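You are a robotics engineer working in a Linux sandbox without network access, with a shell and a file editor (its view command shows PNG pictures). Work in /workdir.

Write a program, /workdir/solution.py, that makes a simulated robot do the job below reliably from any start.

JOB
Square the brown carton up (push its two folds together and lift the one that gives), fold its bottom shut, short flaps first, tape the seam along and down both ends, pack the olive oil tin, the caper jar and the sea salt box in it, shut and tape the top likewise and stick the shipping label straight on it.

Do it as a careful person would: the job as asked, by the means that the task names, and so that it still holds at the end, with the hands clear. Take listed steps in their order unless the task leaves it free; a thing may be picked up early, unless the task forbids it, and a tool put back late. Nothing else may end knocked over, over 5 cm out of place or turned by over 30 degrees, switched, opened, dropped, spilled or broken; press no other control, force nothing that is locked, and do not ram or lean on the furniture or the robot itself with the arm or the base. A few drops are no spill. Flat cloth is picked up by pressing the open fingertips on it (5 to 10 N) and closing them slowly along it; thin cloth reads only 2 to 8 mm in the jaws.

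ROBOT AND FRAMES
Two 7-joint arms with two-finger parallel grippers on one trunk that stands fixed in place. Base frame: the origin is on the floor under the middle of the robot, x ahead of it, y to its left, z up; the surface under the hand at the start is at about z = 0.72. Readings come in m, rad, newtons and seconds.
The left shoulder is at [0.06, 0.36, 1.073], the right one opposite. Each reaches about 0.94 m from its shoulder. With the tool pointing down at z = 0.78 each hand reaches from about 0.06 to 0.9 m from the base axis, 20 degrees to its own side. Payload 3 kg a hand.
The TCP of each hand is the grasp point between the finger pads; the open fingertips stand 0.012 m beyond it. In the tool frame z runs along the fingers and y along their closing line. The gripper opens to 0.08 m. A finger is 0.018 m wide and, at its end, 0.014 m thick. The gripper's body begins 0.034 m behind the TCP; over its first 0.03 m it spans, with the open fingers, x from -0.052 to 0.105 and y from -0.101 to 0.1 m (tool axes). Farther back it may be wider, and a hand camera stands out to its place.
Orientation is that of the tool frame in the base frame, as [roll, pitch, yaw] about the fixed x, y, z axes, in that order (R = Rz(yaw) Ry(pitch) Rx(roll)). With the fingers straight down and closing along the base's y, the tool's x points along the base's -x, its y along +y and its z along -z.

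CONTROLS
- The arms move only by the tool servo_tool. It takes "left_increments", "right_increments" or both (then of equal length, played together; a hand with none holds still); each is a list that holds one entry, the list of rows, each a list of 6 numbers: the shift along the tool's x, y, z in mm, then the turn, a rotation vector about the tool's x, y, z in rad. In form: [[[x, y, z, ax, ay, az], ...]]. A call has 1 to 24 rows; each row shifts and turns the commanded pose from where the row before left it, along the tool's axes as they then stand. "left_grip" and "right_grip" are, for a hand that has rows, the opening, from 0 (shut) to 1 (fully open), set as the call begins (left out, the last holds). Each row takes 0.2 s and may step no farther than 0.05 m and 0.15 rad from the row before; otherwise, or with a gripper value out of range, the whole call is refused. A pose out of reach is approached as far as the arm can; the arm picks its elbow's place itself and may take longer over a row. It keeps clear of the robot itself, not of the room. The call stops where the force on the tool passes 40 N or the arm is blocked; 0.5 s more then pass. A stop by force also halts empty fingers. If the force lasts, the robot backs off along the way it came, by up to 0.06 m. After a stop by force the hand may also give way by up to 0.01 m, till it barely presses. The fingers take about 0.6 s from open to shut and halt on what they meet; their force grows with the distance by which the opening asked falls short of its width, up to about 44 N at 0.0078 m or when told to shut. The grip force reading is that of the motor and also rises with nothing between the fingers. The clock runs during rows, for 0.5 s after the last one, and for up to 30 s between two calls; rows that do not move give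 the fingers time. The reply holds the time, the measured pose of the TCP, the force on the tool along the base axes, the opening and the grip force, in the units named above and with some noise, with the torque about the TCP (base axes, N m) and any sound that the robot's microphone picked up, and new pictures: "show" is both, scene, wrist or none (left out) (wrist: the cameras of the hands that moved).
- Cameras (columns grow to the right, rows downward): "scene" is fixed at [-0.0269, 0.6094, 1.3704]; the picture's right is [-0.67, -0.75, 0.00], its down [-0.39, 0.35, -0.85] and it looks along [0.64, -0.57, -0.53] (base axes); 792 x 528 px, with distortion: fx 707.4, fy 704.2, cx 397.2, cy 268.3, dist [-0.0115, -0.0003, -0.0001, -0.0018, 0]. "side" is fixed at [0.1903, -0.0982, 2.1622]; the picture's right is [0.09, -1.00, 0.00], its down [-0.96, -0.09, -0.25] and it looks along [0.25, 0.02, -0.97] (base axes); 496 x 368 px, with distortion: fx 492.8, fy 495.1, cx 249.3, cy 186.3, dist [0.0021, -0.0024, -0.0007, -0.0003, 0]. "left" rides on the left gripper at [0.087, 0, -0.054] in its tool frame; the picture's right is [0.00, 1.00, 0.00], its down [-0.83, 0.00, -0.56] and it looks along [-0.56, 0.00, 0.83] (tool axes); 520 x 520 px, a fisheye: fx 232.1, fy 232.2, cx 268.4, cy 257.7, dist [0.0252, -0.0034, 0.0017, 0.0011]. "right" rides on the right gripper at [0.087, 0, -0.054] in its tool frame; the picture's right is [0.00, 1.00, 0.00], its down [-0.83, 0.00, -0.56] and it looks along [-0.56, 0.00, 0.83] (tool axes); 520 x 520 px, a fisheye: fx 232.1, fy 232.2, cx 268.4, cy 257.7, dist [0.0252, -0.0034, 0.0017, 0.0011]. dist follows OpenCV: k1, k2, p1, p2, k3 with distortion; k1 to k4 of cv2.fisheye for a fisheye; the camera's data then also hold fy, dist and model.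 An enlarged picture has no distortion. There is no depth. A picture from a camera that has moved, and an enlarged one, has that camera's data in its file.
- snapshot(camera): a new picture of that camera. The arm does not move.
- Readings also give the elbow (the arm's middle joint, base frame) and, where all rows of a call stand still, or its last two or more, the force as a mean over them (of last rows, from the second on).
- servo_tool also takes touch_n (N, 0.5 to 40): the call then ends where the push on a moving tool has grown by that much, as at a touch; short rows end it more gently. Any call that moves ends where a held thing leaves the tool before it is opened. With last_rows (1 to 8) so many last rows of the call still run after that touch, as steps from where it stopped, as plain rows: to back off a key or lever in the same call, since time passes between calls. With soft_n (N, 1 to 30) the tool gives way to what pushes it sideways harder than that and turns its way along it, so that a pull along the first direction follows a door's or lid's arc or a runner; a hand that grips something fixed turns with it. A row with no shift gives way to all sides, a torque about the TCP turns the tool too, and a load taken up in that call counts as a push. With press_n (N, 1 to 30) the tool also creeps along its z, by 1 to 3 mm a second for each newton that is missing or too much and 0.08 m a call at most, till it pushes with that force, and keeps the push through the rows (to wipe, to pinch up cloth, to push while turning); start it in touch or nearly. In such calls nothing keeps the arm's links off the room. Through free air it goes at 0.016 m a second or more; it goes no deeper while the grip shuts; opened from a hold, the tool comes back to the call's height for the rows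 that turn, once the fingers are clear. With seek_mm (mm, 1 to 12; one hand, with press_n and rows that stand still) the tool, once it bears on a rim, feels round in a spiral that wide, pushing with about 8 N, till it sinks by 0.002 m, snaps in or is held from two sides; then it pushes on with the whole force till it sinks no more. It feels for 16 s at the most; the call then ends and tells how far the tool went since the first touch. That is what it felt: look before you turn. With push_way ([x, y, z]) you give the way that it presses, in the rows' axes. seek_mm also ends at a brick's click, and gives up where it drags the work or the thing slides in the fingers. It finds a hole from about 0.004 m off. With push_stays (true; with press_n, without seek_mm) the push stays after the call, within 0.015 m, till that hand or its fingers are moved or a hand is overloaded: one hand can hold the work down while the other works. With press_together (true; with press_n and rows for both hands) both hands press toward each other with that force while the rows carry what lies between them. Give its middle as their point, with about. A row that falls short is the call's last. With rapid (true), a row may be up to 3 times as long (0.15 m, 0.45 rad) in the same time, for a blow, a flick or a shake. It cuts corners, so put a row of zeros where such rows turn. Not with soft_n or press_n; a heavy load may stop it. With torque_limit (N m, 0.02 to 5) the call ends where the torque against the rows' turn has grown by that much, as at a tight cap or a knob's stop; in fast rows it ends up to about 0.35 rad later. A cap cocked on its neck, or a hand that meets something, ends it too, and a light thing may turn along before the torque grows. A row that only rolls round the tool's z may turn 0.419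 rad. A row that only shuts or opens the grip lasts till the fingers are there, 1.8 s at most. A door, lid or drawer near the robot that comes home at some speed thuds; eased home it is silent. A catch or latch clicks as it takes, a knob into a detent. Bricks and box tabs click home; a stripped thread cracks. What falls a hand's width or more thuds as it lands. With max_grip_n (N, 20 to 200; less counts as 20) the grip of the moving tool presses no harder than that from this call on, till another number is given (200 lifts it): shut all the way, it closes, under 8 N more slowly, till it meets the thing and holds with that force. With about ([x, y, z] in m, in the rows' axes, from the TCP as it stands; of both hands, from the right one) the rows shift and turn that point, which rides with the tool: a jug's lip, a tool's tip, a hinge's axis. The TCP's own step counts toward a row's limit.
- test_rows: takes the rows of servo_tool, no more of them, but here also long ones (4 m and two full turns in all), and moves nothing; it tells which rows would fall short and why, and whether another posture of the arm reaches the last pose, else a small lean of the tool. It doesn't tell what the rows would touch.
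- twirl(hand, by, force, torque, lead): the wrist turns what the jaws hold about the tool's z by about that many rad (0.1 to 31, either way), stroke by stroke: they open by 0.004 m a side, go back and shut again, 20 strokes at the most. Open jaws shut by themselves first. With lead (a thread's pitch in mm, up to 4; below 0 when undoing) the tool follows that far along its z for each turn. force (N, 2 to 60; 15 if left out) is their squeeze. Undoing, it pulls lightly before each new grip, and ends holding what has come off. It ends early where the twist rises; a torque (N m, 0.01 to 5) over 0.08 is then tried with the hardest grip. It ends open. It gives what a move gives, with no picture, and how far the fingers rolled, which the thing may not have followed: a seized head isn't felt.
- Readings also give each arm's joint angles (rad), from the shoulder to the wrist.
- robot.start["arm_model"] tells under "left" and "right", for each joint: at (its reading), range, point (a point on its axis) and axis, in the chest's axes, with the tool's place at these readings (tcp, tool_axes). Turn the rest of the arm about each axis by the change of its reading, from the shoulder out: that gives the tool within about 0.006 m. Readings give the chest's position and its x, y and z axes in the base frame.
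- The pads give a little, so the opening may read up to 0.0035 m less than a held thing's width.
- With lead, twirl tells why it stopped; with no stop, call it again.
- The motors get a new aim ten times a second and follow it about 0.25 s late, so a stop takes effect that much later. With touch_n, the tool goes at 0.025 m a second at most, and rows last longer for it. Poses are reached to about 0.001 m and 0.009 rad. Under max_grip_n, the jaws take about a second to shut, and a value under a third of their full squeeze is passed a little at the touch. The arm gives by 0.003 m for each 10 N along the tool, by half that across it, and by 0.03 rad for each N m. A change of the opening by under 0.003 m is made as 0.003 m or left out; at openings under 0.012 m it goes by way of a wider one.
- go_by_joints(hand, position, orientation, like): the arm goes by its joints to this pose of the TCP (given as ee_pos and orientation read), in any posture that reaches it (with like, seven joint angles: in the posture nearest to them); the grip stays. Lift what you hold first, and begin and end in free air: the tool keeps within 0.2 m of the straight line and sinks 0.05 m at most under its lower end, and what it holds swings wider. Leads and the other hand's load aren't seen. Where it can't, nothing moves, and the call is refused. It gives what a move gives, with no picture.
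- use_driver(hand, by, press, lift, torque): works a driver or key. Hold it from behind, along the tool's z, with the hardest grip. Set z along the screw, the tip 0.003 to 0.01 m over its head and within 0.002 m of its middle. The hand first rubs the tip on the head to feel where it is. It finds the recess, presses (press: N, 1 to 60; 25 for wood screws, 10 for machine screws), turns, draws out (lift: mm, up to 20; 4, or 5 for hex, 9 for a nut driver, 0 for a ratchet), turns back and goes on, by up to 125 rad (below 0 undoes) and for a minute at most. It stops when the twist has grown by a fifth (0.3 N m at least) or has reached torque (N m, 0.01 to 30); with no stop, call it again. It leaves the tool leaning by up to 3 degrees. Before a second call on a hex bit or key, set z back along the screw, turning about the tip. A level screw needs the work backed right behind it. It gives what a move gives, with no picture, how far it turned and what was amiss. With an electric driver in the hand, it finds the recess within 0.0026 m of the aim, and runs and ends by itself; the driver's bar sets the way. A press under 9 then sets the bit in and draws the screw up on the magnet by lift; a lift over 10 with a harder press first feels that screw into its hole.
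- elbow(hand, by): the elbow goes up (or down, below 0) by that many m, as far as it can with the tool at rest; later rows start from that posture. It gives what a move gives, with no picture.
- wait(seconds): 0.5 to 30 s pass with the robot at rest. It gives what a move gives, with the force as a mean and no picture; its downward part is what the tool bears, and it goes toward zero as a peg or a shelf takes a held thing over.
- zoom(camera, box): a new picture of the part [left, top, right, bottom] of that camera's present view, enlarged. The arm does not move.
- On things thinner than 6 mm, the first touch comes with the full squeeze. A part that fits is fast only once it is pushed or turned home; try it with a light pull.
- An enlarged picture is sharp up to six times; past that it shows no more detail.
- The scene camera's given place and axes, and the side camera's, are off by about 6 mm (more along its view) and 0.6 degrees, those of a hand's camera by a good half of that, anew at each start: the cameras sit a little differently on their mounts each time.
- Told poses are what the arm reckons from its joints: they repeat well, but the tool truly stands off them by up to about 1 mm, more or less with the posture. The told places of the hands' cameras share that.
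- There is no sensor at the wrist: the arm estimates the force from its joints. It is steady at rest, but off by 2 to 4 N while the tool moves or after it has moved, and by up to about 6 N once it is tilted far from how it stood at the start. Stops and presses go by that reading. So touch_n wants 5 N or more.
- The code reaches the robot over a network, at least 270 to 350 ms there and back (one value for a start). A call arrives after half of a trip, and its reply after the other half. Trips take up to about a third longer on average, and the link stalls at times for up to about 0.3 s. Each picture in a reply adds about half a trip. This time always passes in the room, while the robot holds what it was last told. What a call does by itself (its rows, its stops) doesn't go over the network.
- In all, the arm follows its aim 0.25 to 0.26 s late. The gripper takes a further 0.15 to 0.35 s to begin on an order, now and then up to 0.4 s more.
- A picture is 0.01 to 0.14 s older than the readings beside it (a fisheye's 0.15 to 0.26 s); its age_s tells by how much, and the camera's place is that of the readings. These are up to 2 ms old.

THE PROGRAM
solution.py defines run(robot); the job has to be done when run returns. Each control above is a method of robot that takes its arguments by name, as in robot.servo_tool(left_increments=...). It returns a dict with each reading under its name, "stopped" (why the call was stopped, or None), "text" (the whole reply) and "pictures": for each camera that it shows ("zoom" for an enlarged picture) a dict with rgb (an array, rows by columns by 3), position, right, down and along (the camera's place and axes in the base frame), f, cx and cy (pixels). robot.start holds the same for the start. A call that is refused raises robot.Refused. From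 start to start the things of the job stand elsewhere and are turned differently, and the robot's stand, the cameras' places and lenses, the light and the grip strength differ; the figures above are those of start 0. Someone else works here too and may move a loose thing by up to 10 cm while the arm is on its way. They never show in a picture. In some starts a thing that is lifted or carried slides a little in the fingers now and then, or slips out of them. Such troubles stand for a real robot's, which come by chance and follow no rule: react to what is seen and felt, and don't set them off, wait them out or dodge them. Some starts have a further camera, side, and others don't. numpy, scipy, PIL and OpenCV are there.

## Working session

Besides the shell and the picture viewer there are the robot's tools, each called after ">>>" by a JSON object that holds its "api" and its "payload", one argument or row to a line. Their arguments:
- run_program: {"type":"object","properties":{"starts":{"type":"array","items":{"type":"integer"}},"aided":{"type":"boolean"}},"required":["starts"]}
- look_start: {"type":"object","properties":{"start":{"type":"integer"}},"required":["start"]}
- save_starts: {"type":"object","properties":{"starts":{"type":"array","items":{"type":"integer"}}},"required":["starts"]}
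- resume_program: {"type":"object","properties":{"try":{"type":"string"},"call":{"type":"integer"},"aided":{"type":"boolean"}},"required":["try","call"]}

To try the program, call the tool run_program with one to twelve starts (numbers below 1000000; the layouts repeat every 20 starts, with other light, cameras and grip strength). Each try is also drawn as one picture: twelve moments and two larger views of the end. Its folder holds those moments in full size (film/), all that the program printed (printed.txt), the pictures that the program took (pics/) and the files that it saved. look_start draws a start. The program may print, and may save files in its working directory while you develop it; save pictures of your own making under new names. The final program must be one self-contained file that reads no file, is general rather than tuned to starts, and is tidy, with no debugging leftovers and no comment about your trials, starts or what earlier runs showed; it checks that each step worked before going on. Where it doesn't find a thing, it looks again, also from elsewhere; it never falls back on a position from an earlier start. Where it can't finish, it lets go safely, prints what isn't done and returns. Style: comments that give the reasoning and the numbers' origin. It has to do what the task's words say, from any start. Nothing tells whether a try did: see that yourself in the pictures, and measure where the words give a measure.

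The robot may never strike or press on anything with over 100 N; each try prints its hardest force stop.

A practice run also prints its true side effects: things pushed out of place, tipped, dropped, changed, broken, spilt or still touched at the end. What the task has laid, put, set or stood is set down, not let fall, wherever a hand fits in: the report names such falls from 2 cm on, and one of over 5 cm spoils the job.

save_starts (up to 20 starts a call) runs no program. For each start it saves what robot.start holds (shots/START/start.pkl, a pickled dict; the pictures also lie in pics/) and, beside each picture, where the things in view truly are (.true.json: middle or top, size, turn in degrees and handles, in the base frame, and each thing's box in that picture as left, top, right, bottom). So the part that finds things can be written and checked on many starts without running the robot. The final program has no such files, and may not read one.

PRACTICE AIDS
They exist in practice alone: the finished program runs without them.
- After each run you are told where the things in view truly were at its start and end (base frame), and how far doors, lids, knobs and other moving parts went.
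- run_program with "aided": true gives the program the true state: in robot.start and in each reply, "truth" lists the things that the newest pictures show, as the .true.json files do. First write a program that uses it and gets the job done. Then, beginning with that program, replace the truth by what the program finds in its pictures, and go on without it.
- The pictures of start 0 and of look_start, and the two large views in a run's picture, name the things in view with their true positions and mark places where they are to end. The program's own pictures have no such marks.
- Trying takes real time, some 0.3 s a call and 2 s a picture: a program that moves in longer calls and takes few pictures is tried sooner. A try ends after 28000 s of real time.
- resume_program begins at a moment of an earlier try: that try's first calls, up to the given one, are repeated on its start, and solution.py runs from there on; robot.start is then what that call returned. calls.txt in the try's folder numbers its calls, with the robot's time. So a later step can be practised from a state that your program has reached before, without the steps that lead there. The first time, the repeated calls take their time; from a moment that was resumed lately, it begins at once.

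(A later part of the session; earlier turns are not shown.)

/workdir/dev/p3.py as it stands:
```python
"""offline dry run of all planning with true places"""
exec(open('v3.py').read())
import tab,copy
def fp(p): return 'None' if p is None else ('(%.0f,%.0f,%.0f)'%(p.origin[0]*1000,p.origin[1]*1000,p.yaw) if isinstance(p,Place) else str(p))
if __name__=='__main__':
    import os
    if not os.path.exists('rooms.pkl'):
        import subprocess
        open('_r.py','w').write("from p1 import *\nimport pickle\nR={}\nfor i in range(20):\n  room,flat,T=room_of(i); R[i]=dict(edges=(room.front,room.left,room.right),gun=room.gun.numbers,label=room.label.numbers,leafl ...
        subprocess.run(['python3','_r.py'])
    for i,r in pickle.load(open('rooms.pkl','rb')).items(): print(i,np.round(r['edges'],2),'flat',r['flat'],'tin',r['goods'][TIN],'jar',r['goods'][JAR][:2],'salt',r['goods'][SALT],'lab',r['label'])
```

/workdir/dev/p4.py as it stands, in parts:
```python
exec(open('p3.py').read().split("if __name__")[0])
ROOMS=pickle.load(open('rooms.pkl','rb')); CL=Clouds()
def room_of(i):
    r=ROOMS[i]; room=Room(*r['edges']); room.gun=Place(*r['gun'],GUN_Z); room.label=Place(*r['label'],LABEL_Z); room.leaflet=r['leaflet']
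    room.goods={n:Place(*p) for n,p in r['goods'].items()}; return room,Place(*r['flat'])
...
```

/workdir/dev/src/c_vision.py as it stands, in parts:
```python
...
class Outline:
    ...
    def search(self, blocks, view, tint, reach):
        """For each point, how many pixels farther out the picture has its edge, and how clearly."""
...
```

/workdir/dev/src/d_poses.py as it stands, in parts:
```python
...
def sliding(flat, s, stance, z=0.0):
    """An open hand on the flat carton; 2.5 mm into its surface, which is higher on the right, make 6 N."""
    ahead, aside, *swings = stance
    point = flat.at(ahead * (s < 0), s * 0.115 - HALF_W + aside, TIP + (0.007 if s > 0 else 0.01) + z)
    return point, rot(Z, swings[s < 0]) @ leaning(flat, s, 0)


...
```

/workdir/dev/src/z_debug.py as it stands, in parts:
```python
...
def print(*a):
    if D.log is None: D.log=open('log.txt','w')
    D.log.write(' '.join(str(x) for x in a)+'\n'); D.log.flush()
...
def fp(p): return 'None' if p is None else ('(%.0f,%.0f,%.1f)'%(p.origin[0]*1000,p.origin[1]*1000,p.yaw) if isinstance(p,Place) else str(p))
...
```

```bash
cd /workdir/dev; python /tmp/f.py | cut -c4-150 | head -50
```

```text
_start121 #172 ff31 e(0,0) (5,-5)o22 (11,-7)o22 (6,-4)o22 (8,10)o22 L10 (1.000,0.066,0.066)
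_start121 #415 ff30 e(0,0) (4,-6)o22 (12,-6)o22 (6,-5)o22 (6,4)o22 L21 (1.000,0.072,0.072)
_start122 #136 ff43 e(0,1) (3,-8)o22 (15,-7)o22 (5,-9)o22 (6,8)o22 L14 (1.000,0.066,0.068)
_start122 #396 ff42 e(0,0) (1,-6)o22 (13,-8)o22 (6,-7)o22 (5,-8)o22 L16 (0.829,0.072,0.072)
_start122 #475 ff42 e(1,-1) (4,-6)o22 (13,-7)o22 (4,-8)o22 (9,12)o22 L18 (1.000,0.072,0.072)
_start124 #124 ff20 e(0,0) (-6,-4)o22 (-1,-3)o23 (-3,-2)o22 (-1,7)o23 L16 (1.000,0.010,0.066)
_start124 #200 ff20 e(0,-1) (-4,-3)o22 (1,-4)o23 (-4,-4)o22 (-2,8)o22 L16 (1.000,0.010,0.066)
_start124 #276 ff20 e(0,-1) (-4,-2)o22 (-1,-4)o22 (-5,-3)o22 (-3,6)o22 L18 (1.000,0.010,0.066)
_start124 #352 ff20 e(1,0) (-6,-3)o22 (-1,-5)o22 (-4,-3)o22 (-2,8)o22 L17 (1.000,0.010,0.066)
_start125 #136 ff45 e(0,1) (1,-3)o22 (8,-2)o22 (1,-3)o22 (0,4)o22 L15 (1.000,0.066,0.066)
_start129 #172 ff42 e(0,0) (0,-3)o22 (7,-3)o22 (0,-3)o22 (1,2)o22 L10 (1.000,0.066,0.066)
_start130 #198 ff31 e(0,2) (-3,-3)o22 (3,-6)o22 (-5,-4)o22 (-1,7)o22 L17 (1.000,0.066,0.066)
_start130 #439 ff31 e(-1,1) (-2,-5)o22 (3,-4)o22 (-3,-6)o22 (-1,8)o22 L19 (0.976,0.072,0.072)
_start132 #161 ff32 e(-1,0) (0,-2)o22 (6,-4)o22 (-2,-3)o22 (-1,6)o22 L20 (1.000,0.068,0.068)
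_start132 #419 ff31 e(-1,-1) (-1,-3)o22 (8,-2)o22 (1,-4)o22 (2,13)o22 L17 (1.000,0.072,0.072)
_start134 #137 ff32 e(-1,0) (-2,-1)o22 (6,-4)o22 (-1,-4)o22 (1,9)o22 L14 (1.000,0.066,0.064)
_start134 #417 ff32 e(-2,-1) (-3,-2)o22 (6,-3)o23 (-1,-3)o22 (2,12)o22 L17 (1.000,0.072,0.072)
_start136 #123 ff38 e(0,-1) (0,-2)o22 (8,-1)o22 (0,-1)o22 (1,11)o22 L12 (1.000,0.066,0.066)
_start136 #361 ff38 e(-1,-2) (-1,-1)o22 (8,0)o23 (0,-2)o22 (2,13)o22 L13 (1.000,0.072,0.072)
_start137 #158 ff35 e(0,1) (-1,-6)o22 (6,-4)o22 (1,-4)o22 (1,12)o22 L13 (1.000,0.064,0.066)
_start137 #399 ff35 e(-1,1) (1,-5)o22 (7,-4)o22 (-1,-4)o22 (3,12)o22 L15 (1.000,0.072,0.072)
_start138 #149 ff32 e(-1,0) (-2,-1)o22 (6,0)o23 (-1,-2)o22 (-1,17)o22 L13 (1.000,0.066,0.066)
_start138 #388 ff32 e(-2,1) (-5,-2)o22 (1,-3)o23 (-2,-1)o22 (-2,12)o22 L18 (1.000,0.072,0.072)
_start139 #159 ff21 e(-1,1) (-1,-6)o22 (4,-7)o23 (1,-4)o22 (1,6)o23 L13 (1.000,0.066,0.066)
_start139 #395 ff21 e(-1,1) (-1,-6)o22 (3,-6)o23 (-1,-5)o22 (2,8)o22 L15 (1.000,0.072,0.072)
```

```bash
cd /workdir/runs; cat > /tmp/m.py <<'E'
import glob,re,math
for d in sorted(glob.glob('/workdir/runs/0[78]*')):
    try: L=open(d+'/log.txt').read().split('\n')
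    except: continue
    if not any(l.startswith('[0]') for l in L): continue
    out=[];st=''
    for i,l in enumerate(L):
        if l.startswith('['): st=l.split(']')[0][1:]
        m=re.search(r'moved (.*?) \((.*?)\)->\((.*?)\)',l)
        if m:
            a,b=eval(m[2]),eval(m[3])
            nxt=' '.join(L[i:i+4])
            if abs(a[2]-b[2])<3 and math.dist(a,b)>20 and a[2]<765 and ('has been moved' in nxt or 'refit' in L[i+1]): out.append(f'[{st}]{m[1][-3:]}{math.dist(a,b):.0f}')
        m=re.search(r'see .* d\((-?\d+),(-?\d+)\).* a(0\.[5-9])',l)
        if m and math.hypot(int(m[1]),int(m[2]))>25: out.append(f'[{st}]box{math.hypot(int(m[1]),int(m[2])):.0f}')
        if 'held thing left' in l and l.startswith('  #'): out.append(f'[{st}]SLIP')
    print(d[14:].replace('_start',':'),' '.join(dict.fromkeys(out)),end=' | ')
E
python /tmp/m.py
```

```text
070:1  | 070:10 [1]box30 [1]box67 [1]box47 [1]box66 | 070:11  | 070:12  | 070:13  | 070:3  | 070:4 [2]box45 [2]box30 | 070:5  | 070:6 [1]box45 [1]box67 [1]box34 | 070:7  | 070:8  | 070:9  | 074:0  | 074:10 [1]box30 [1]box62 [1]box31 | 074:11  | 074:12  | 074:14 [10]jar99 | 074:15 [5]box25 [5]box26 | 074:2 [10]SLIP | 074:3  | 074:4 [10]jar53 | 074:7 [10]jar60 | 074:8  | 074:9  | 076:10  | 076:11  | 076:12  | 076:14 [5]box26 [5]box27 | 076:15 [10]jar68 [14]box25 [14]box26 | 076:16 [5]SLIP [5]gun22 | 076:17  | 076:18 [14]box35 [14]box30 | 076:19  | 076:2  | 076:4 [5]SLIP [5]gun38 | 076:8  | 077:10  | 077:15  | 077:19  | 077:2  | 077:4  | 077:8  | 079:100  | 079:103 [5]SLIP | 079:104 [5]SLIP | 079:107  | 079:108 [10]SLIP | 079:109 [5]SLIP [5]gun54 [15]box32 [15]box31 | 079:110 [1]box51 [14]SLIP | 079:111  | 079:112  | 079:114  | 079:115  | 079:116  | 081:121 [5]SLIP | 081:122  | 081:124  | 081:125 [5]SLIP [6]box26 | 081:129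 [10]jar96 | 081:130 [1]box28 [1]box50 | 081:132  | 081:134  | 081:136  | 081:137  | 081:138  | 081:139  | 
```

```bash
cd /workdir/dev; grep -n "" ../runs/081_start125/log.txt | sed -n '/\[5\]/,/\[8\]/p' | grep -v "hover\|refit" | cut -c1-170 | head -50; ls ../runs/081_start125 | grep "^v1[6-9].*png\|^y" | tr '\n' ' '
```

```text
38:[5] shutting and taping the bottom #98 t199
40:  #117 see (483,-212,39.1) d(2,-10) (2,90,90,90,90) a0.83 e(-0.4,0.8,0.0)max1.3 dyaw0.1 kbf=90 fbf=90 ftf=4 lbf=90 lw=88 rbf=90
41:  find_gun gun (472,-507,10.4) e(2.3,0.6,0.4)
44:  #130 moved red tape gun (552,-476,749)->(552,-474,789) yaw10.0 tilt0
45:  #132 moved red tape gun (552,-474,789)->(550,-475,1049) yaw10.0 tilt0
46:  gun lifted handle (-15.7,-0.5,0.2) centre (84.0,17.0,-0.0) ff45 o22.0
47:  #136 moved red tape gun (550,-475,1049)->(656,-72,1035) yaw-141.0 tilt90
48:  #152 servo heard: snap
49:  gun after handle (-16.2,0.9,0.0) centre (84.0,17.1,-0.4) ff45 o22.0
50:  #159 servo heard: thud | stopped in row 5 (right hand): the held thing left the tool; the commanded pose is now the measured one
51:shutting and taping the bottom: stopped in row 5 (right hand): the held thing left the tool; the commanded pose is now the measured one
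52:  TROUBLE1 #159 shut_and_tape:2342 put_gun:2248 go:421 move:410 
53:  #167 moved red tape gun (656,-72,1035)->(548,-243,749) yaw-128.0 tilt0
54:  #168 see (486,-198,47.6) d(3,14) (33,3,21,-0,-12) a0.16 e(38.8,-31.6,0.0)max72.9 dyaw-0.4 kbf=90 fbf=90 lbf=90 lw=88 rbf=90
55:  #168 see (438,-166,-43.6) d(1,1) (25,-11,-0,-1,6) a0.06 e(-8.5,0.4,0.0)max53.8 dyaw-1.6 kbf=90 fbf=90 lbf=90 lw=88 rbf=90
56:  #168 see (459,-154,47.8) d(-9,13) (16,0,8,16,-16) a0.27 e(11.9,12.4,0.0)max35.0 dyaw-0.2 kbf=90 fbf=90 lbf=90 lw=88 rbf=90
57:  #168 see (458,-167,68.4) d(5,-0) (23,15,-5,1,9) a0.10 e(11.0,-0.9,0.0)max47.9 dyaw20.4 kbf=90 fbf=90 lbf=90 lw=88 rbf=90
58:  #168 see (474,-187,47.7) d(-8,25) (-2,82,36,81,-15) a0.17 e(27.3,-21.1,0.0)max34.9 dyaw-0.3 kbf=90 fbf=90 lbf=90 lw=88 rbf=90
59:  #168 see (455,-211,-39.6) d(-12,-15) (3,85,-9,69,27) a0.15 e(-0.1,-14.9,0.0)max73.1 dyaw2.4 kbf=90 fbf=90 lbf=90 lw=88 rbf=90
60:  #168 see (447,-167,48.4) d(-5,0) (2,79,10,82,-13) a0.47 e(0.5,-0.7,0.0)max2.2 dyaw0.4 kbf=90 fbf=90 lbf=90 lw=88 rbf=90
61:  #168 see (456,-170,69.5) d(4,-3) (-7,77,-6,91,-13) a0.12 e(9.1,-3.8,0.0)max50.6 dyaw21.5 kbf=90 fbf=90 lbf=90 lw=88 rbf=90
62:  #168 see (479,-195,47.7) d(-4,17) (3,88,49,88,65) a0.12 e(31.9,-28.3,0.0)max42.9 dyaw-0.3 kbf=90 fbf=90 lbf=90 lw=88 rbf=90
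63:  #168 see (452,-205,-37.1) d(-16,-8) (-1,96,45,108,48) a0.13 e(4.7,-38.6,0.0)max65.4 dyaw4.9 kbf=90 fbf=90 lbf=90 lw=88 rbf=90
64:  #168 see (447,-166,47.8) d(-6,1) (2,79,53,80,66) a0.61 e(-0.3,-0.0,0.0)max0.5 dyaw-0.2 kbf=90 fbf=90 lbf=90 lw=88 rbf=90
65:  #168 see (453,-169,67.4) d(1,-2) (-9,92,40,79,43) a0.14 e(6.1,-2.4,0.0)max43.6 dyaw19.4 kbf=90 fbf=90 lbf=90 lw=88 rbf=90
66:  #168 see (472,-190,47.6) d(-11,22) (2,90,90,90,90) a0.18 e(24.9,-23.6,0.0)max34.6 dyaw-0.4 kbf=90 fbf=90 lbf=90 lw=88 rbf=90
67:  #168 see (446,-164,5.1) d(-6,3) (12,90,90,90,90) a0.13 e(-0.7,2.0,0.0)max64.6 dyaw-42.9 kbf=90 fbf=90 lbf=90 lw=88 rbf=90
68:  #168 see (447,-166,47.7) d(-6,1) (2,90,90,90,90) a0.67 e(-0.1,-0.1,0.0)max0.6 dyaw-0.3 kbf=90 fbf=90 lbf=90 lw=88 rbf=90
69:  #168 see (453,-170,66.5) d(-0,-3) (-7,90,90,90,90) a0.17 e(5.5,-4.1,0.0)max42.2 dyaw18.5 kbf=90 fbf=90 lbf=90 lw=88 rbf=90
70:  #168 see (493,-198,44.9) d(10,14) (2,0,0,0) a0.09 e(20.4,-6.3,-12.3)max119.3 dyaw-3.1 kbf=90 fbf=90 lbf=90 lw=88 rbf=90
71:  #168 see (431,-163,-42.7) d(-6,-11) (0,-0,-0,-0) a0.14 e(8.8,29.3,-12.3)max107.8 dyaw-0.7 kbf=90 fbf=90 lbf=90 lw=88 rbf=90
72:  #168 see (468,-146,47.5) d(0,6) (-0,-4,-0,0) a0.14 e(-5.8,44.3,-12.3)max153.1 dyaw-0.5 kbf=90 fbf=90 lbf=90 lw=88 rbf=90
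73:  #168 see (465,-196,135.4) d(-3,1) (1,-0,-0,0) a0.11 e(42.7,-4.4,-12.3)max123.8 dyaw-2.6 kbf=90 fbf=90 lbf=90 lw=88 rbf=90
74:  #172 see (447,-166,47.7) d(-0,1) (2,90,90,90,90) a0.70 e(-0.1,0.6,0.0)max1.4 dyaw-0.3 kbf=90 fbf=90 lbf=90 lw=88 rbf=90
75:  #176 see (446,-166,47.9) d(-0,0) (2,90,90,90,90) a0.73 e(-0.5,0.7,0.0)max1.3 dyaw-0.1 kbf=90 fbf=90 lbf=90 lw=88 rbf=90
76:  tape (1.000,0.066,0.066) v175l
77:  find_gun gun (587,-165,-127.5) e(0.5,-0.2,0.5)
78:The tape gun is not back in its place: the hand does not fit at the tape gun
79:  TROUBLE2 #181 fetch_gun:2171 
80:[6] laying it on its end #186 t400
81:  plan_clamping (446,-166,0.0)  0.0s
83:  #199 moved red tape gun (548,-243,749)->(554,-247,749) yaw-134.0 tilt0
84:  #200 see (432,-145,-0.0) d(-15,21) (1,90,90,90,90) a0.67 e(-1.1,0.4,-0.8)max1.6 dyaw-0.0 kbf=90 fbf=90 lbf=90 lw=88 rbf=90
85:  plan_on_end (477,-145,-10.0)  0.0s
86:  #212 see (478,-145,-8.5) d(1,-1) (-0,-1,-0,2) a0.63 e(-0.6,-0.1,0.3)max2.0 dyaw-0.5 kbf=90 fbf=90 lbf=90 rbf=90
87:[7] standing it on its bottom #212 t460
88:  plan_top (464,-185,40.5)  1.4s
90:  #230 moved red tape gun (554,-248,749)->(571,-279,749) yaw-140.0 tilt0
91:  #231 see (457,-200,33.3) d(-7,-15) (-2,-8,-31,-10,4) a0.29 e(-2.9,3.2,-22.9)max50.7 dyaw0.3 kbf=90 lw=88 rbf=90
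92:standing it on its bottom: the carton is not as expected
v167l.png v168r.png v171l.png v172r.png v175l.png v176r.png v181r.png v190l.png v191r.png v199l.png y1_left.png y1_right.png y1_scene.png y2_left.png y2_right.png y2_scene.png y3_left.png y3_right.png y3_scene.png y4_left.png y4_right.png y4_scene.png y5_left.png y5_right.png y5_scene.png y6_left.png y6_right.png y6_scene.png 
```

```bash
cd /workdir/dev; ./M @81_125 3 520 v175l v176r v181r; grep -n "def nudging" -B6 -A4 src/d_poses.py | head -5; sed -n 1,60p src/d_poses.py
```

```text
155-
156-
157-def at_wall(box, s, gap, lean, opening, x=0.0, z=-0.025):
158-    return touching(leaning(box, s, lean), box.at(x, s * (HALF_W + BOARD + gap), z), s * box.y, opening)
159-

# ---------------------------------------------------------------- how the hands meet the carton
# A standing carton is given as a Place: the middle of its rim (the upper hinges
# of the long flaps), x along the seam. s is +1 or -1 for the wall at +y or -y
# (long flaps) or at +x or -x (short flaps). A flap's bend counts inward.

def touching(turn, point, normal, opening=0.0, toward=None):
    """The pose whose fingertips just meet the plane through point; with toward, only the finger on that side."""
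    tips = np.array([(x, s * (opening / 2 + y), TIP) for s in (1, -1) for x in (-0.009, 0.009) for y in (0, 0.014)])
    if toward is not None:
        tips = tips[tips[:, 1] * (turn[:, 1] @ toward) > 0]
    tips = tips @ turn.T
    middle = tips.mean(0)
    return point - middle + normal * (middle @ normal - (tips @ normal).min()), turn


def leaning(place, s, lean):
    """Fingers down, closing along the place's x, leaning out toward s * y, the camera on that side too."""
    return place.axes @ rot(X, -s * lean) @ frame(-Z, s * Y)


def long_flap(box, s, bend):
    """The hinge of a long flap, its outer normal and its direction."""
    turn = box.axes @ rot(X, s * bend)
    return box.at(0, s * HALF_W), turn @ (s * Y), turn @ Z


def short_flap(box, s, bend, aside):
    turn = box.axes @ rot(Y, -s * bend)
    return box.at(s * HALF_L, aside, -SHORT_DROP), turn @ (s * X), turn @ Z


def vantage(point, azimuth, out=0.12, up=0.236, lean=18):
    """A hand whose camera looks at the point from that side, over its own fingers."""
    place = Place(*point[:2], azimuth, point[2])
    return place.at(out, 0, up), place.axes @ rot(Y, lean) @ frame(-Z, X)


def sliding(flat, s, stance, z=0.0):
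    """An open hand on the flat carton; 2.5 mm into its surface, which is higher on the right, make 6 N."""
    ahead, aside, *swings = stance
    point = flat.at(ahead * (s < 0), s * 0.115 - HALF_W + aside, TIP + (0.007 if s > 0 else 0.01) + z)
    return point, rot(Z, swings[s < 0]) @ leaning(flat, s, 0)


# While the carton rises both hands drift to the right by this much, which keeps the left one off the goods.
SQUARE_DRIFT = 0.07


def drift(rise):
    return np.interp(rise, [8, 40], [0, SQUARE_DRIFT])


def at_fold(flat, s, lean, y, z):
    """The inner corners of the fingertips at a fold of the lying carton."""
    turn = leaning(flat, s, lean)
    return flat.at(0, y, z) - turn @ vec(-0.009, 0, TIP), turn


def squaring(flat, rise, slack=0.0):
```

View /tmp/a.jpg

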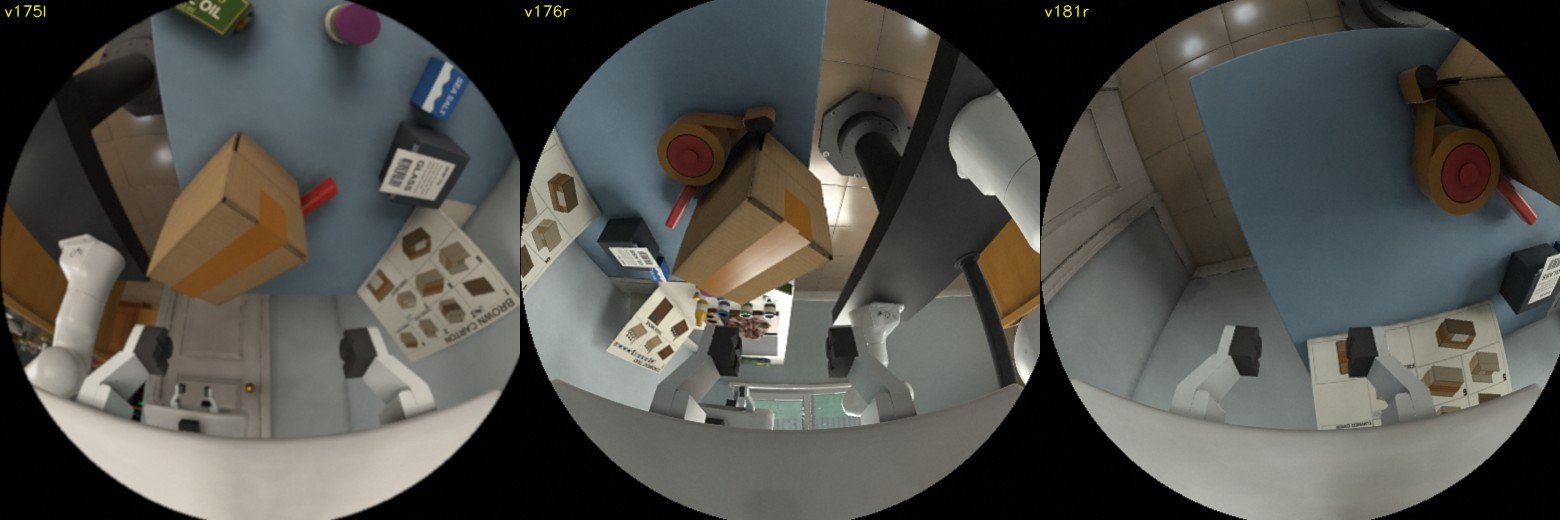

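```bash
cd /workdir/dev; sed -n '/\[1\]/,/\[2\]/p' ../runs/081_start130/log.txt | grep -v "a0\.[0-4]" | cut -c1-220 | head -30; ./Q 081 130 52 59 R; ./Q 081 130 55 57 L;  ./M @81_130 3 520 y1_scene y1_right y1_left
```

```text
[1] squaring the carton #8 t12
  plan_squaring (414,23,-6.8) ['olive oil tin', 'sea salt box'] 6.0s
  find_good tin (318,200,-55.3) e(1.1,-3.7,2.7)
  plan_pick (180, -15, 0)  0.0s
  plan_parking (319,243,-13.3)  13.2s
  refit v018l (318,199,-57.7) e(1.8,-3.4,0.3) a0.62 d0.7
  refit v020l (318,199,-57.6) e(1.8,-3.5,0.4) a0.63 d0.1
  #33 moved olive oil tin (323,198,740)->(324,242,740) yaw-14.0 tilt0
  find_good box (531,127,-40.0) e(0.9,0.8,0.0)
  plan_pick (180, 0, 0)  0.0s
  plan_parking (604,138,-108.0)  10.2s
  refit v037l (531,127,-40.3) e(0.4,0.9,-0.3) a0.84 d0.8
  refit v039l (531,126,-39.9) e(0.0,1.1,0.1) a0.63 d0.6
  plan_sliding (0, 0.025, 0, 0)  0.0s
  #51 moved sea salt box (532,127,740)->(604,138,740) yaw72.0 tilt0
  hover v051l (-0.1,-0.4) -0.0 a0.73 b0.00
  hover v054l (-0.4,-0.2) -0.0 a0.66 b0.00
  #57 servo stopped in row 3 (right hand): the force on the tool passed its limit at 47 N (the readings are from after the stop); the commanded pose is now the measured one
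squaring the carton: stopped in row 3 (right hand): the force on the tool passed its limit at 47 N (the readings are from after the stop); the commanded pose is now the measured one
  TROUBLE1 #57 square:1889 slide_flat:1880 both:425 move:410 
  #68 see (372,-19,-7.0) d(4,4) (2) a0.89 e(-0.9,0.3,-0.3)max1.3 
  #68 see (372,-16,-8.8) d(-27,-9) (3) a0.53 e(-4.4,3.1,1.6)max8.0 
  #68 see (372,-19,-7.0) d(4,-11) (2) a0.89 e(-0.8,0.3,-0.3)max1.3 
  #68 see (372,-19,-6.9) d(49,-11) (2) a0.90 e(-0.8,0.3,-0.3)max1.4 
  #68 see (372,-19,-7.0) d(4,4) (2) a0.90 e(-0.9,0.4,-0.2)max1.3 
  #68 see (372,-19,-7.0) d(4,4) (2) a0.89 e(-0.9,0.4,-0.2)max1.3 
  #68 see (372,-19,-7.0) d(4,4) (2) a0.89 e(-0.9,0.4,-0.0)max1.3 
  #68 see (372,-19,-7.0) d(4,4) (2) a0.89 e(-0.8,0.4,-0.0)max1.3 
  #72 see (373,-19,-7.0) d(1,-0) (2) a0.83 e(-0.4,0.2,-0.1)max0.8 
  plan_squaring (418,26,-7.0)  5.0s
53 139 servo (348,-181,762) F(1,-1,2) o79.9 q(0.29,0.30,0.10,2.81,-0.64,0.04,-0.42)
56 143 servo (348,-181,745) F(1,-1,8) o79.9 q(0.43,0.38,-0.04,2.79,-0.70,-0.02,-0.36)
57 144 servo (355,-174,745) F(1,-0,2) o79.9 q(0.41,0.38,-0.00,2.76,-0.68,0.00,-0.36)
56 143 servo (378,47,741) F(-0,1,4) o79.9 q(0.61,0.48,0.10,2.51,-0.29,0.15,-0.70)
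57 144 servo (384,53,741) F(0,0,-1) o79.9 q(0.59,0.48,0.11,2.51,-0.29,0.15,-0.71)
```

View /tmp/a.jpg

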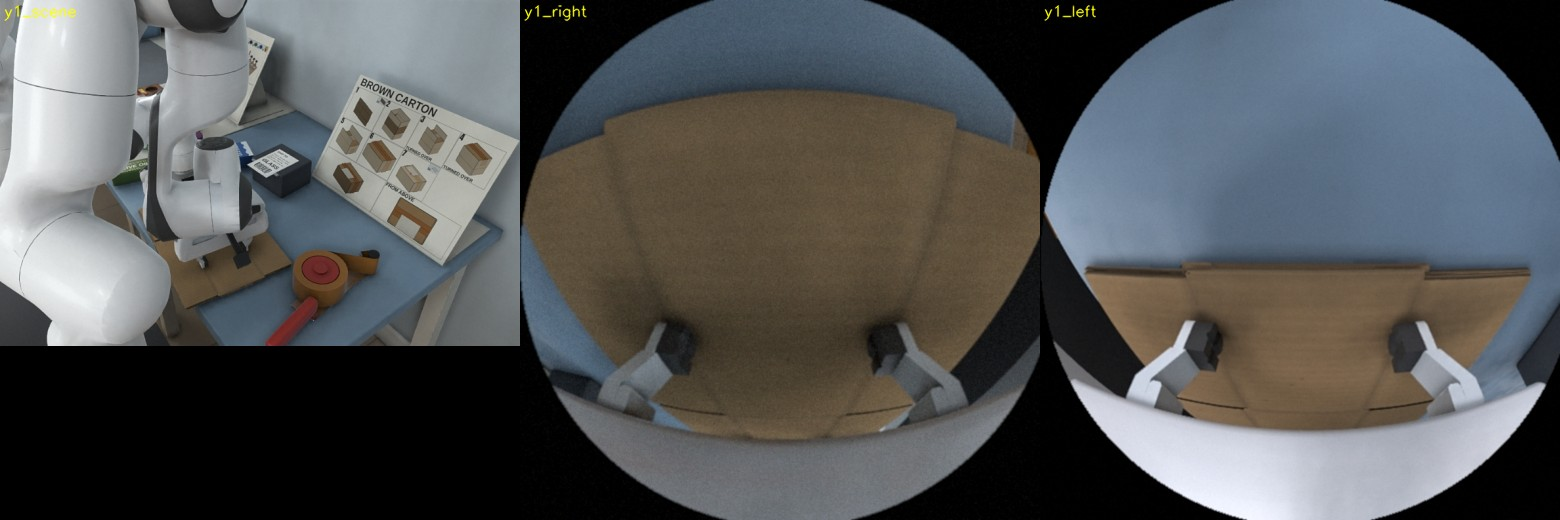

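```bash
cd /workdir/dev; cat > /tmp/r.py <<'E'
exec(open("p4.py").read().split("\nif __name__")[0].replace('print(','(lambda *a:0)('))
for i in range(20):
    room,flat=room_of(i); print(i,'front %.3f'%room.front,fp(flat),'fingers',[int(1000*(sliding(flat,s,(0,0,0,0))[0][0]-0.054-room.front)) for s in (1,-1)],end=' | ')
E
python /tmp/r.py | tail -1; sed -n '/\[1\]/,/\[2\]/p' ../runs/081_start130/log.txt | tail -22 | cut -c1-120 | grep -v "hover"; ./Q 081 130 73 95 R | cut -c1-90
```

```text
  #68 see (371,-127,83.4) d(2,-29) (-0,69,1,82,3) a0.09 e(-15.3,-12.5,113.3)max129.9 
  #68 see (370,-33,-4.4) d(2,-11) (-11,88,45,88,44) a0.12 e(10.9,54.5,113.3)max148.8 
  #68 see (408,-130,-96.1) d(10,-18) (1,88,54,88,38) a0.22 e(22.7,-16.0,113.3)max132.8 
  #68 see (365,-61,-33.8) d(-4,-8) (-3,88,47,88,50) a0.09 e(-9.8,30.5,113.3)max139.0 
  #68 see (409,-130,83.9) d(10,-3) (0,88,48,87,50) a0.23 e(22.7,-15.9,113.3)max132.7 
  #68 see (371,-13,7.8) d(3,10) (-3,90,90,90,90) a0.13 e(13.9,75.3,113.3)max163.6 
  #68 see (408,-130,-95.9) d(9,-3) (1,90,90,90,90) a0.33 e(22.1,-15.7,113.3)max132.7 
  #68 see (364,-72,-35.7) d(-5,-4) (-3,90,90,90,90) a0.11 e(-11.2,19.8,113.3)max134.6 
  #68 see (372,-126,84.3) d(3,-14) (1,90,90,90,90) a0.10 e(-13.7,-11.7,113.3)max129.5 
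  #72 see (373,-19,-7.0) d(1,-0) (2) a0.83 e(-0.4,0.2,-0.1)max0.8 
  plan_squaring (418,26,-7.0)  5.0s
  plan_sliding (0, 0, 0, 0)  0.0s
  #86 see (417,25,-7.1) d(-1,-1) (2) a0.93 e(-0.9,0.2,-0.1)max1.3 
  plan_squaring (417,25,-7.1)  7.5s
  #94 FORCE left (2,26,5)
  #94 FORCE right (-4,-26,5)
  #105 see (409,-43,-7.3) d(0,1) (56) a0.90 e(-0.9,0.5,-0.3)max1.7 dyaw-0.3 lw=56
[2] turning its bottom up #105 t250
73 179 servo (350,-203,842) F(1,-2,2) o79.9 q(-0.25,-0.11,0.82,2.94,0.26,0.29,-1.13)
76 182 servo (350,-203,761) F(-0,-1,1) o79.9 q(-0.00,0.33,0.25,2.78,-1.09,0.09,-0.13)
79 185 servo (350,-203,744) F(1,-2,17) o79.9 q(0.09,0.40,0.14,2.73,-1.23,0.05,-0.00)
80 188 servo (395,-159,745) F(-2,-8,14) o79.9 q(0.01,0.46,0.34,2.60,-0.97,0.18,-0.17)
81 189 servo (396,-158,761) F(0,-1,2) o79.9 q(-0.05,0.41,0.41,2.63,-0.89,0.21,-0.24)
82 192 servo (394,-157,1100) F(-0,-1,1) o79.9 q(-0.21,-0.65,0.66,2.48,0.40,1.23,-1.24)
83 194 go_by (394,-157,1100) F(0,-1,2) o79.9 q(-0.21,-0.65,0.65,2.48,0.40,1.22,-1.24)
84 196 go_by (478,-142,1006) F(-0,-1,-1) o79.9 q(0.46,-0.10,-0.07,2.37,0.36,0.98,-2.02)
87 207 servo (384,-239,840) F(-1,-1,1) o50.0 q(0.43,-0.04,-0.02,2.90,0.51,0.23,-1.52)
90 210 servo (384,-239,760) F(0,-0,0) o50.0 q(0.33,0.33,0.20,2.72,1.26,0.04,-2.19)
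93 214 servo (384,-239,740) F(-0,1,-0) o50.0 q(0.24,0.43,0.29,2.65,1.45,-0.01,-2.39)
94 217 servo (386,-228,739) F(-4,-26,5) o50.0 q(0.30,0.44,0.26,2.65,1.36,-0.02,-2.27)
95 223 servo (381,-263,826) F(0,-6,3) o50.0 q(0.54,0.00,-0.21,2.92,0.27,0.20,-1.38)Traceback (most recent call last):
  File "/tmp/r.py", line 1, in <module>
    exec(open("p4.py").read().split("\nif __name__")[0].replace('print(','(lambda *a:0)('))
    ~~~~^^^^^^^^^^^^^^^^^^^^^^^^^^^^^^^^^^^^^^^^^^^^^^^^^^^^^^^^^^^^^^^^^^^^^^^^^^^^^^^^^^^
  File "<string>", line 1, in <module>
  File "<string>", line 2, in <module>
  File "<string>", line 1, in <module>
ModuleNotFoundError: No module named 'v1'
```

```bash
cd /workdir/dev; cat p4.py | head -20; PYTHONPATH=. python /tmp/r.py 2>&1 | tail -1
```

```text
exec(open('p3.py').read().split("if __name__")[0])
ROOMS=pickle.load(open('rooms.pkl','rb')); CL=Clouds()
def room_of(i):
    r=ROOMS[i]; room=Room(*r['edges']); room.gun=Place(*r['gun'],GUN_Z); room.label=Place(*r['label'],LABEL_Z); room.leaflet=r['leaflet']
    room.goods={n:Place(*p) for n,p in r['goods'].items()}; return room,Place(*r['flat'])
def picture(room,clouds,title=''):
    k=500; im=np.full((330,480,3),255,np.uint8); P=lambda p:np.stack([(0.33-p[...,1])*k*.93,(0.9-p[...,0])*k*.93],-1).astype(np.int32)
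    cv2.polylines(im,[P(np.array([[room.front,room.left],[room.front,room.right],[.95,room.right],[.95,room.left]]))],True,(200,120,0))
    for pts,c in clouds:
        if pts is not None:
            for u in P(pts[pts[:,2]<TABLE+0.07][:,:2]): cv2.circle(im,tuple(map(int,u)),1,c,-1)
    g=np.stack(np.meshgrid(np.arange(.2,.95,.002),np.arange(-.7,.35,.002)),-1).reshape(-1,2); g=np.c_[g,np.full(len(g),TABLE+.02)]
    for n,s in room.solids().items():
        if n=='label': g[:,2]=LABEL_Z-.001
        m=(g@s[:,:3].T-s[:,3]).max(1)<0; g[:,2]=TABLE+.02; u=P(g[m,:2]); u=u[(u>=0).all(1)&(u[:,0]<480)&(u[:,1]<330)]
        im[u[:,1],u[:,0]]={TIN:(0,160,0),JAR:(160,0,160),SALT:(255,0,0)}.get(n,(90,90,90))
    cv2.putText(im,title,(4,322),0,.5,(0,0,255),1); return im
if __name__=='__main__':
    ims=[]
    for i in (0,1,3,7,9,13,15,16,17):
ModuleNotFoundError: No module named 'cv2'
```

```bash
cd /workdir/dev; PYTHONPATH=.:$PYTHONPATH python /tmp/r.py 2>&1 | tail -1
```

```text
0 front 0.350 (500,-25,29) fingers [74, 186] | 1 front 0.344 (523,-133,-12) fingers [133, 86] | 2 front 0.390 (528,-30,18) fingers [69, 140] | 3 front 0.344 (481,-207,27) fingers [62, 167] | 4 front 0.294 (551,-33,-5) fingers [206, 186] | 5 front 0.344 (517,-127,0) fingers [118, 119] | 6 front 0.350 (475,-34,-0) fingers [71, 69] | 7 front 0.302 (422,-157,-5) fingers [69, 50] | 8 front 0.244 (479,-50,-8) fingers [187, 155] | 9 front 0.300 (470,-225,-0) fingers [116, 115] | 10 front 0.244 (368,-24,-7) fingers [75, 47] | 11 front 0.296 (538,-198,9) fingers [181, 216] | 12 front 0.250 (407,-109,-15) fingers [114, 56] | 13 front 0.340 (463,-88,14) fingers [58, 112] | 14 front 0.250 (488,-116,0) fingers [183, 184] | 15 front 0.404 (551,-58,-15) fingers [105, 44] | 16 front 0.300 (448,-232,4) fingers [90, 104] |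 17 front 0.302 (490,-203,-33) fingers [158, 33] | 18 front 0.248 (418,-126,-2) fingers [117, 109] | 19 front 0.398 (547,-128,2) fingers [93, 100] | 
```

```bash
cd /workdir/dev; grep -n "GUN_ROLL\b\|GUN_Z\|GUN_ROLLER" src/a_base.py; grep -n "def gun_model" -A22 src/*.py | cut -d- -f3- | head -40; grep -n "def find_gun" -A42 src/c_vision.py | cut -d- -f2-; grep -n "class Place" -A36 src/a_base.py | cut -d- -f2-; cat x2.py
```

```text
194:GUN_Z = TABLE + 0.029
195:GUN_ROLL = vec(0.1215, 0.0255, 0)
196:GUN_ROLLER, ROLLER_R = vec(0.225, -0.032, 0), 0.012
197:GUN_RED = np.vstack([cuboid((0, 0, 0), (0.127, 0.02, 0.028)), disc(GUN_ROLL + Z * 0.024, 0.0375, 0.004)])
201:    return placed(GUN_RED, rot(Z, p[2]), vec(p[0], p[1], GUN_Z))
206:    return placed(cuboid((-0.018, 0, 0), (0.09, 0.02, 0.028)), rot(Z, p[2]) @ rot(Y, -4), vec(p[0], p[1], GUN_Z - 0.008))
src/a_base.py:200:def gun_model(p):
    return placed(GUN_RED, rot(Z, p[2]), vec(p[0], p[1], GUN_Z))


def overturned_gun(p):
    """Upside down, a plate hides all but 90 mm of the handle, whose end sinks to the table."""
    return placed(cuboid((-0.018, 0, 0), (0.09, 0.02, 0.028)), rot(Z, p[2]) @ rot(Y, -4), vec(p[0], p[1], GUN_Z - 0.008))


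def label_model(z):
    """The model for p: x, y and the yaw of the label's length."""
    return lambda p: cuboid((p[0], p[1], z), (LABEL_L, LABEL_W, 0.0004), rot(Z, p[2]))


def good_model(name, size, floor=TABLE):
    """The model for p: x, y, yaw. Of the jar only the lid has a colour of its own."""
    if name == JAR:
        return lambda p: disc((p[0], p[1], floor + size[2] - 0.006), 0.025, 0.012)
    return lambda p: cuboid((p[0], p[1], floor + size[2] / 2), size, rot(Z, p[2]))

264:def find_gun(views, on_table):
    tries = []
    for hub, handle, distance, bearing in red_pairs(views, on_table, GUN_Z + 0.02):
        if hub[4] > 0.06 and handle[3] > 0.09 and abs(distance - np.linalg.norm(GUN_ROLL)) < 0.025:
            yaw = bearing - math.degrees(math.atan2(GUN_ROLL[1], GUN_ROLL[0]))
            tries.append((gun_model, Place(*hub[:2], yaw).shifted(*-GUN_ROLL[:2]).numbers))
    found = best_fit(tries, views, 'red', (0.01, 0.01, 5), 0.5)
    return found and Place(*found[0], GUN_Z)


def find_overturned_gun(views, on_table):
    """The sliver of the hub that shows beside the plate lies 0.13 m from the handle's bare part, 18 degrees to the right."""
    tries = []
    for hub, handle, distance, bearing in red_pairs(views, on_table, GUN_Z + 0.01):
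        if hub[3] < 0.075 and hub[4] < 0.04 and handle[3] > 0.07 and abs(distance - 0.13) < 0.025:
            tries.append((overturned_gun, Place(*handle[:2], bearing + 18).shifted(0.018, 0).numbers))
    found = best_fit(tries, views, 'red', (0.01, 0.01, 5), 0.5)
    return found and Place(*found[0], GUN_Z - 0.011)


def gun_seated(view, hand):
    """Whether the held gun has not slid: 5 mm under the handle's top its front end shows red's hue, not the roll's."""
    point = hand[0] + hand[1] @ GUN_GRASP[1].T @ (vec(0.0635, 0, 0.009) - GUN_GRASP[0])
    return abs(view.sample(view.hue.astype(np.float32), point[None, None])[0].item() - TINTS['red'][0]) < 27


def find_label(views, where, z=LABEL_Z):
    tries = []
    for view in views:
        for patch in patches(view, 'white', z, close=0.012, least=0.004):
            x, y, yaw, length, width = rectangle(patch)
            if where(x, y) and abs(length - LABEL_L) < 0.02 and abs(width - LABEL_W) < 0.02:
                tries.append((label_model(z), vec(x, y, yaw)))
    found = best_fit(tries, views, 'white', (0.01, 0.01, 5), 0.5)
    return found and Place(*found[0], z)


def find_good(name, views, on_table):
    size = GOODS[name]
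    tries = []
    for view in views:
        for patch in patches(view, name, TABLE + size[2] - 0.004, close=0.016, least=0.001):
            x, y, yaw, length, width = rectangle(patch)
93:class Place:
    """A level frame: an origin and a turn about the vertical."""

    def __init__(self, x, y, yaw, z=TABLE):
        self.origin, self.yaw, self.axes = vec(x, y, z), float(yaw), rot(Z, yaw)
        self.x, self.y = self.axes[:, 0], self.axes[:, 1]

    def at(self, x, y, z=0.0):
        return self.origin + self.axes @ vec(x, y, z)

    def local(self, points):
        return (np.asarray(points) - self.origin) @ self.axes

    def spread(self, points):
        return self.origin + np.asarray(points) @ self.axes.T

    def level(self, z):
        return Place(*self.origin[:2], self.yaw, z)

    def shifted(self, x, y, turn=0.0):
        return Place(*self.at(x, y)[:2], self.yaw + turn, self.origin[2])

    @property
    def numbers(self):
        return vec(*self.origin[:2], self.yaw)

    def apart(self, other):
        return float(np.linalg.norm((self.origin - other.origin)[:2]))


# ---------------------------------------------------------------- models
# A model is an array of blocks; a block is a corner and its three edges.

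def cuboid(middle, size, axes=np.eye(3)):
    edges = (axes * size).T
    return np.array([[np.asarray(middle) - edges.sum(0) / 2, *edges]])

_st=Job.shut_and_tape
def shut_and_tape(self):
    if not getattr(self,'_x',0):
        self._x=1; self.arms.aim={h:self.arms.pose(h) for h in HANDS}; self.arms.wide=True; D.n=158
        self.expect('upended',Place(.439,-.12,52),SHUT); self.room.gun=Place(.512,-.389,6.7,GUN_Z); self.gun_astray=True; self.put_back=self.put_gun
        raise Trouble('slipped')
    return _st(self)
Job.shut_and_tape=shut_and_tape
_fg=Job.fetch_gun
def fetch_gun(self):
    mv=self.arms.move
    def move(**k):
        r=mv(**k); p=self.arms.call('snapshot',camera='scene'); cv2.imwrite(f'f{D.n}.png',p['pictures']['scene']['rgb'][...,::-1])
        t=[t for t in p.get('truth',[]) if t['name']=='red tape gun']
        print('  f',D.n,fm(self.arms.pose(RIGHT)[0]*1000),'o%.1f'%(self.arms.opening(RIGHT)*1000),fm(self.arms.force(RIGHT)),t and (t[0]['centre'],t[0]['yaw'],t[0]['tilt'],t[0].get('handles'))); return r
    self.arms.move=move
    try: _fg(self)
    finally: del self.arms.move
Job.fetch_gun=fetch_gun
```

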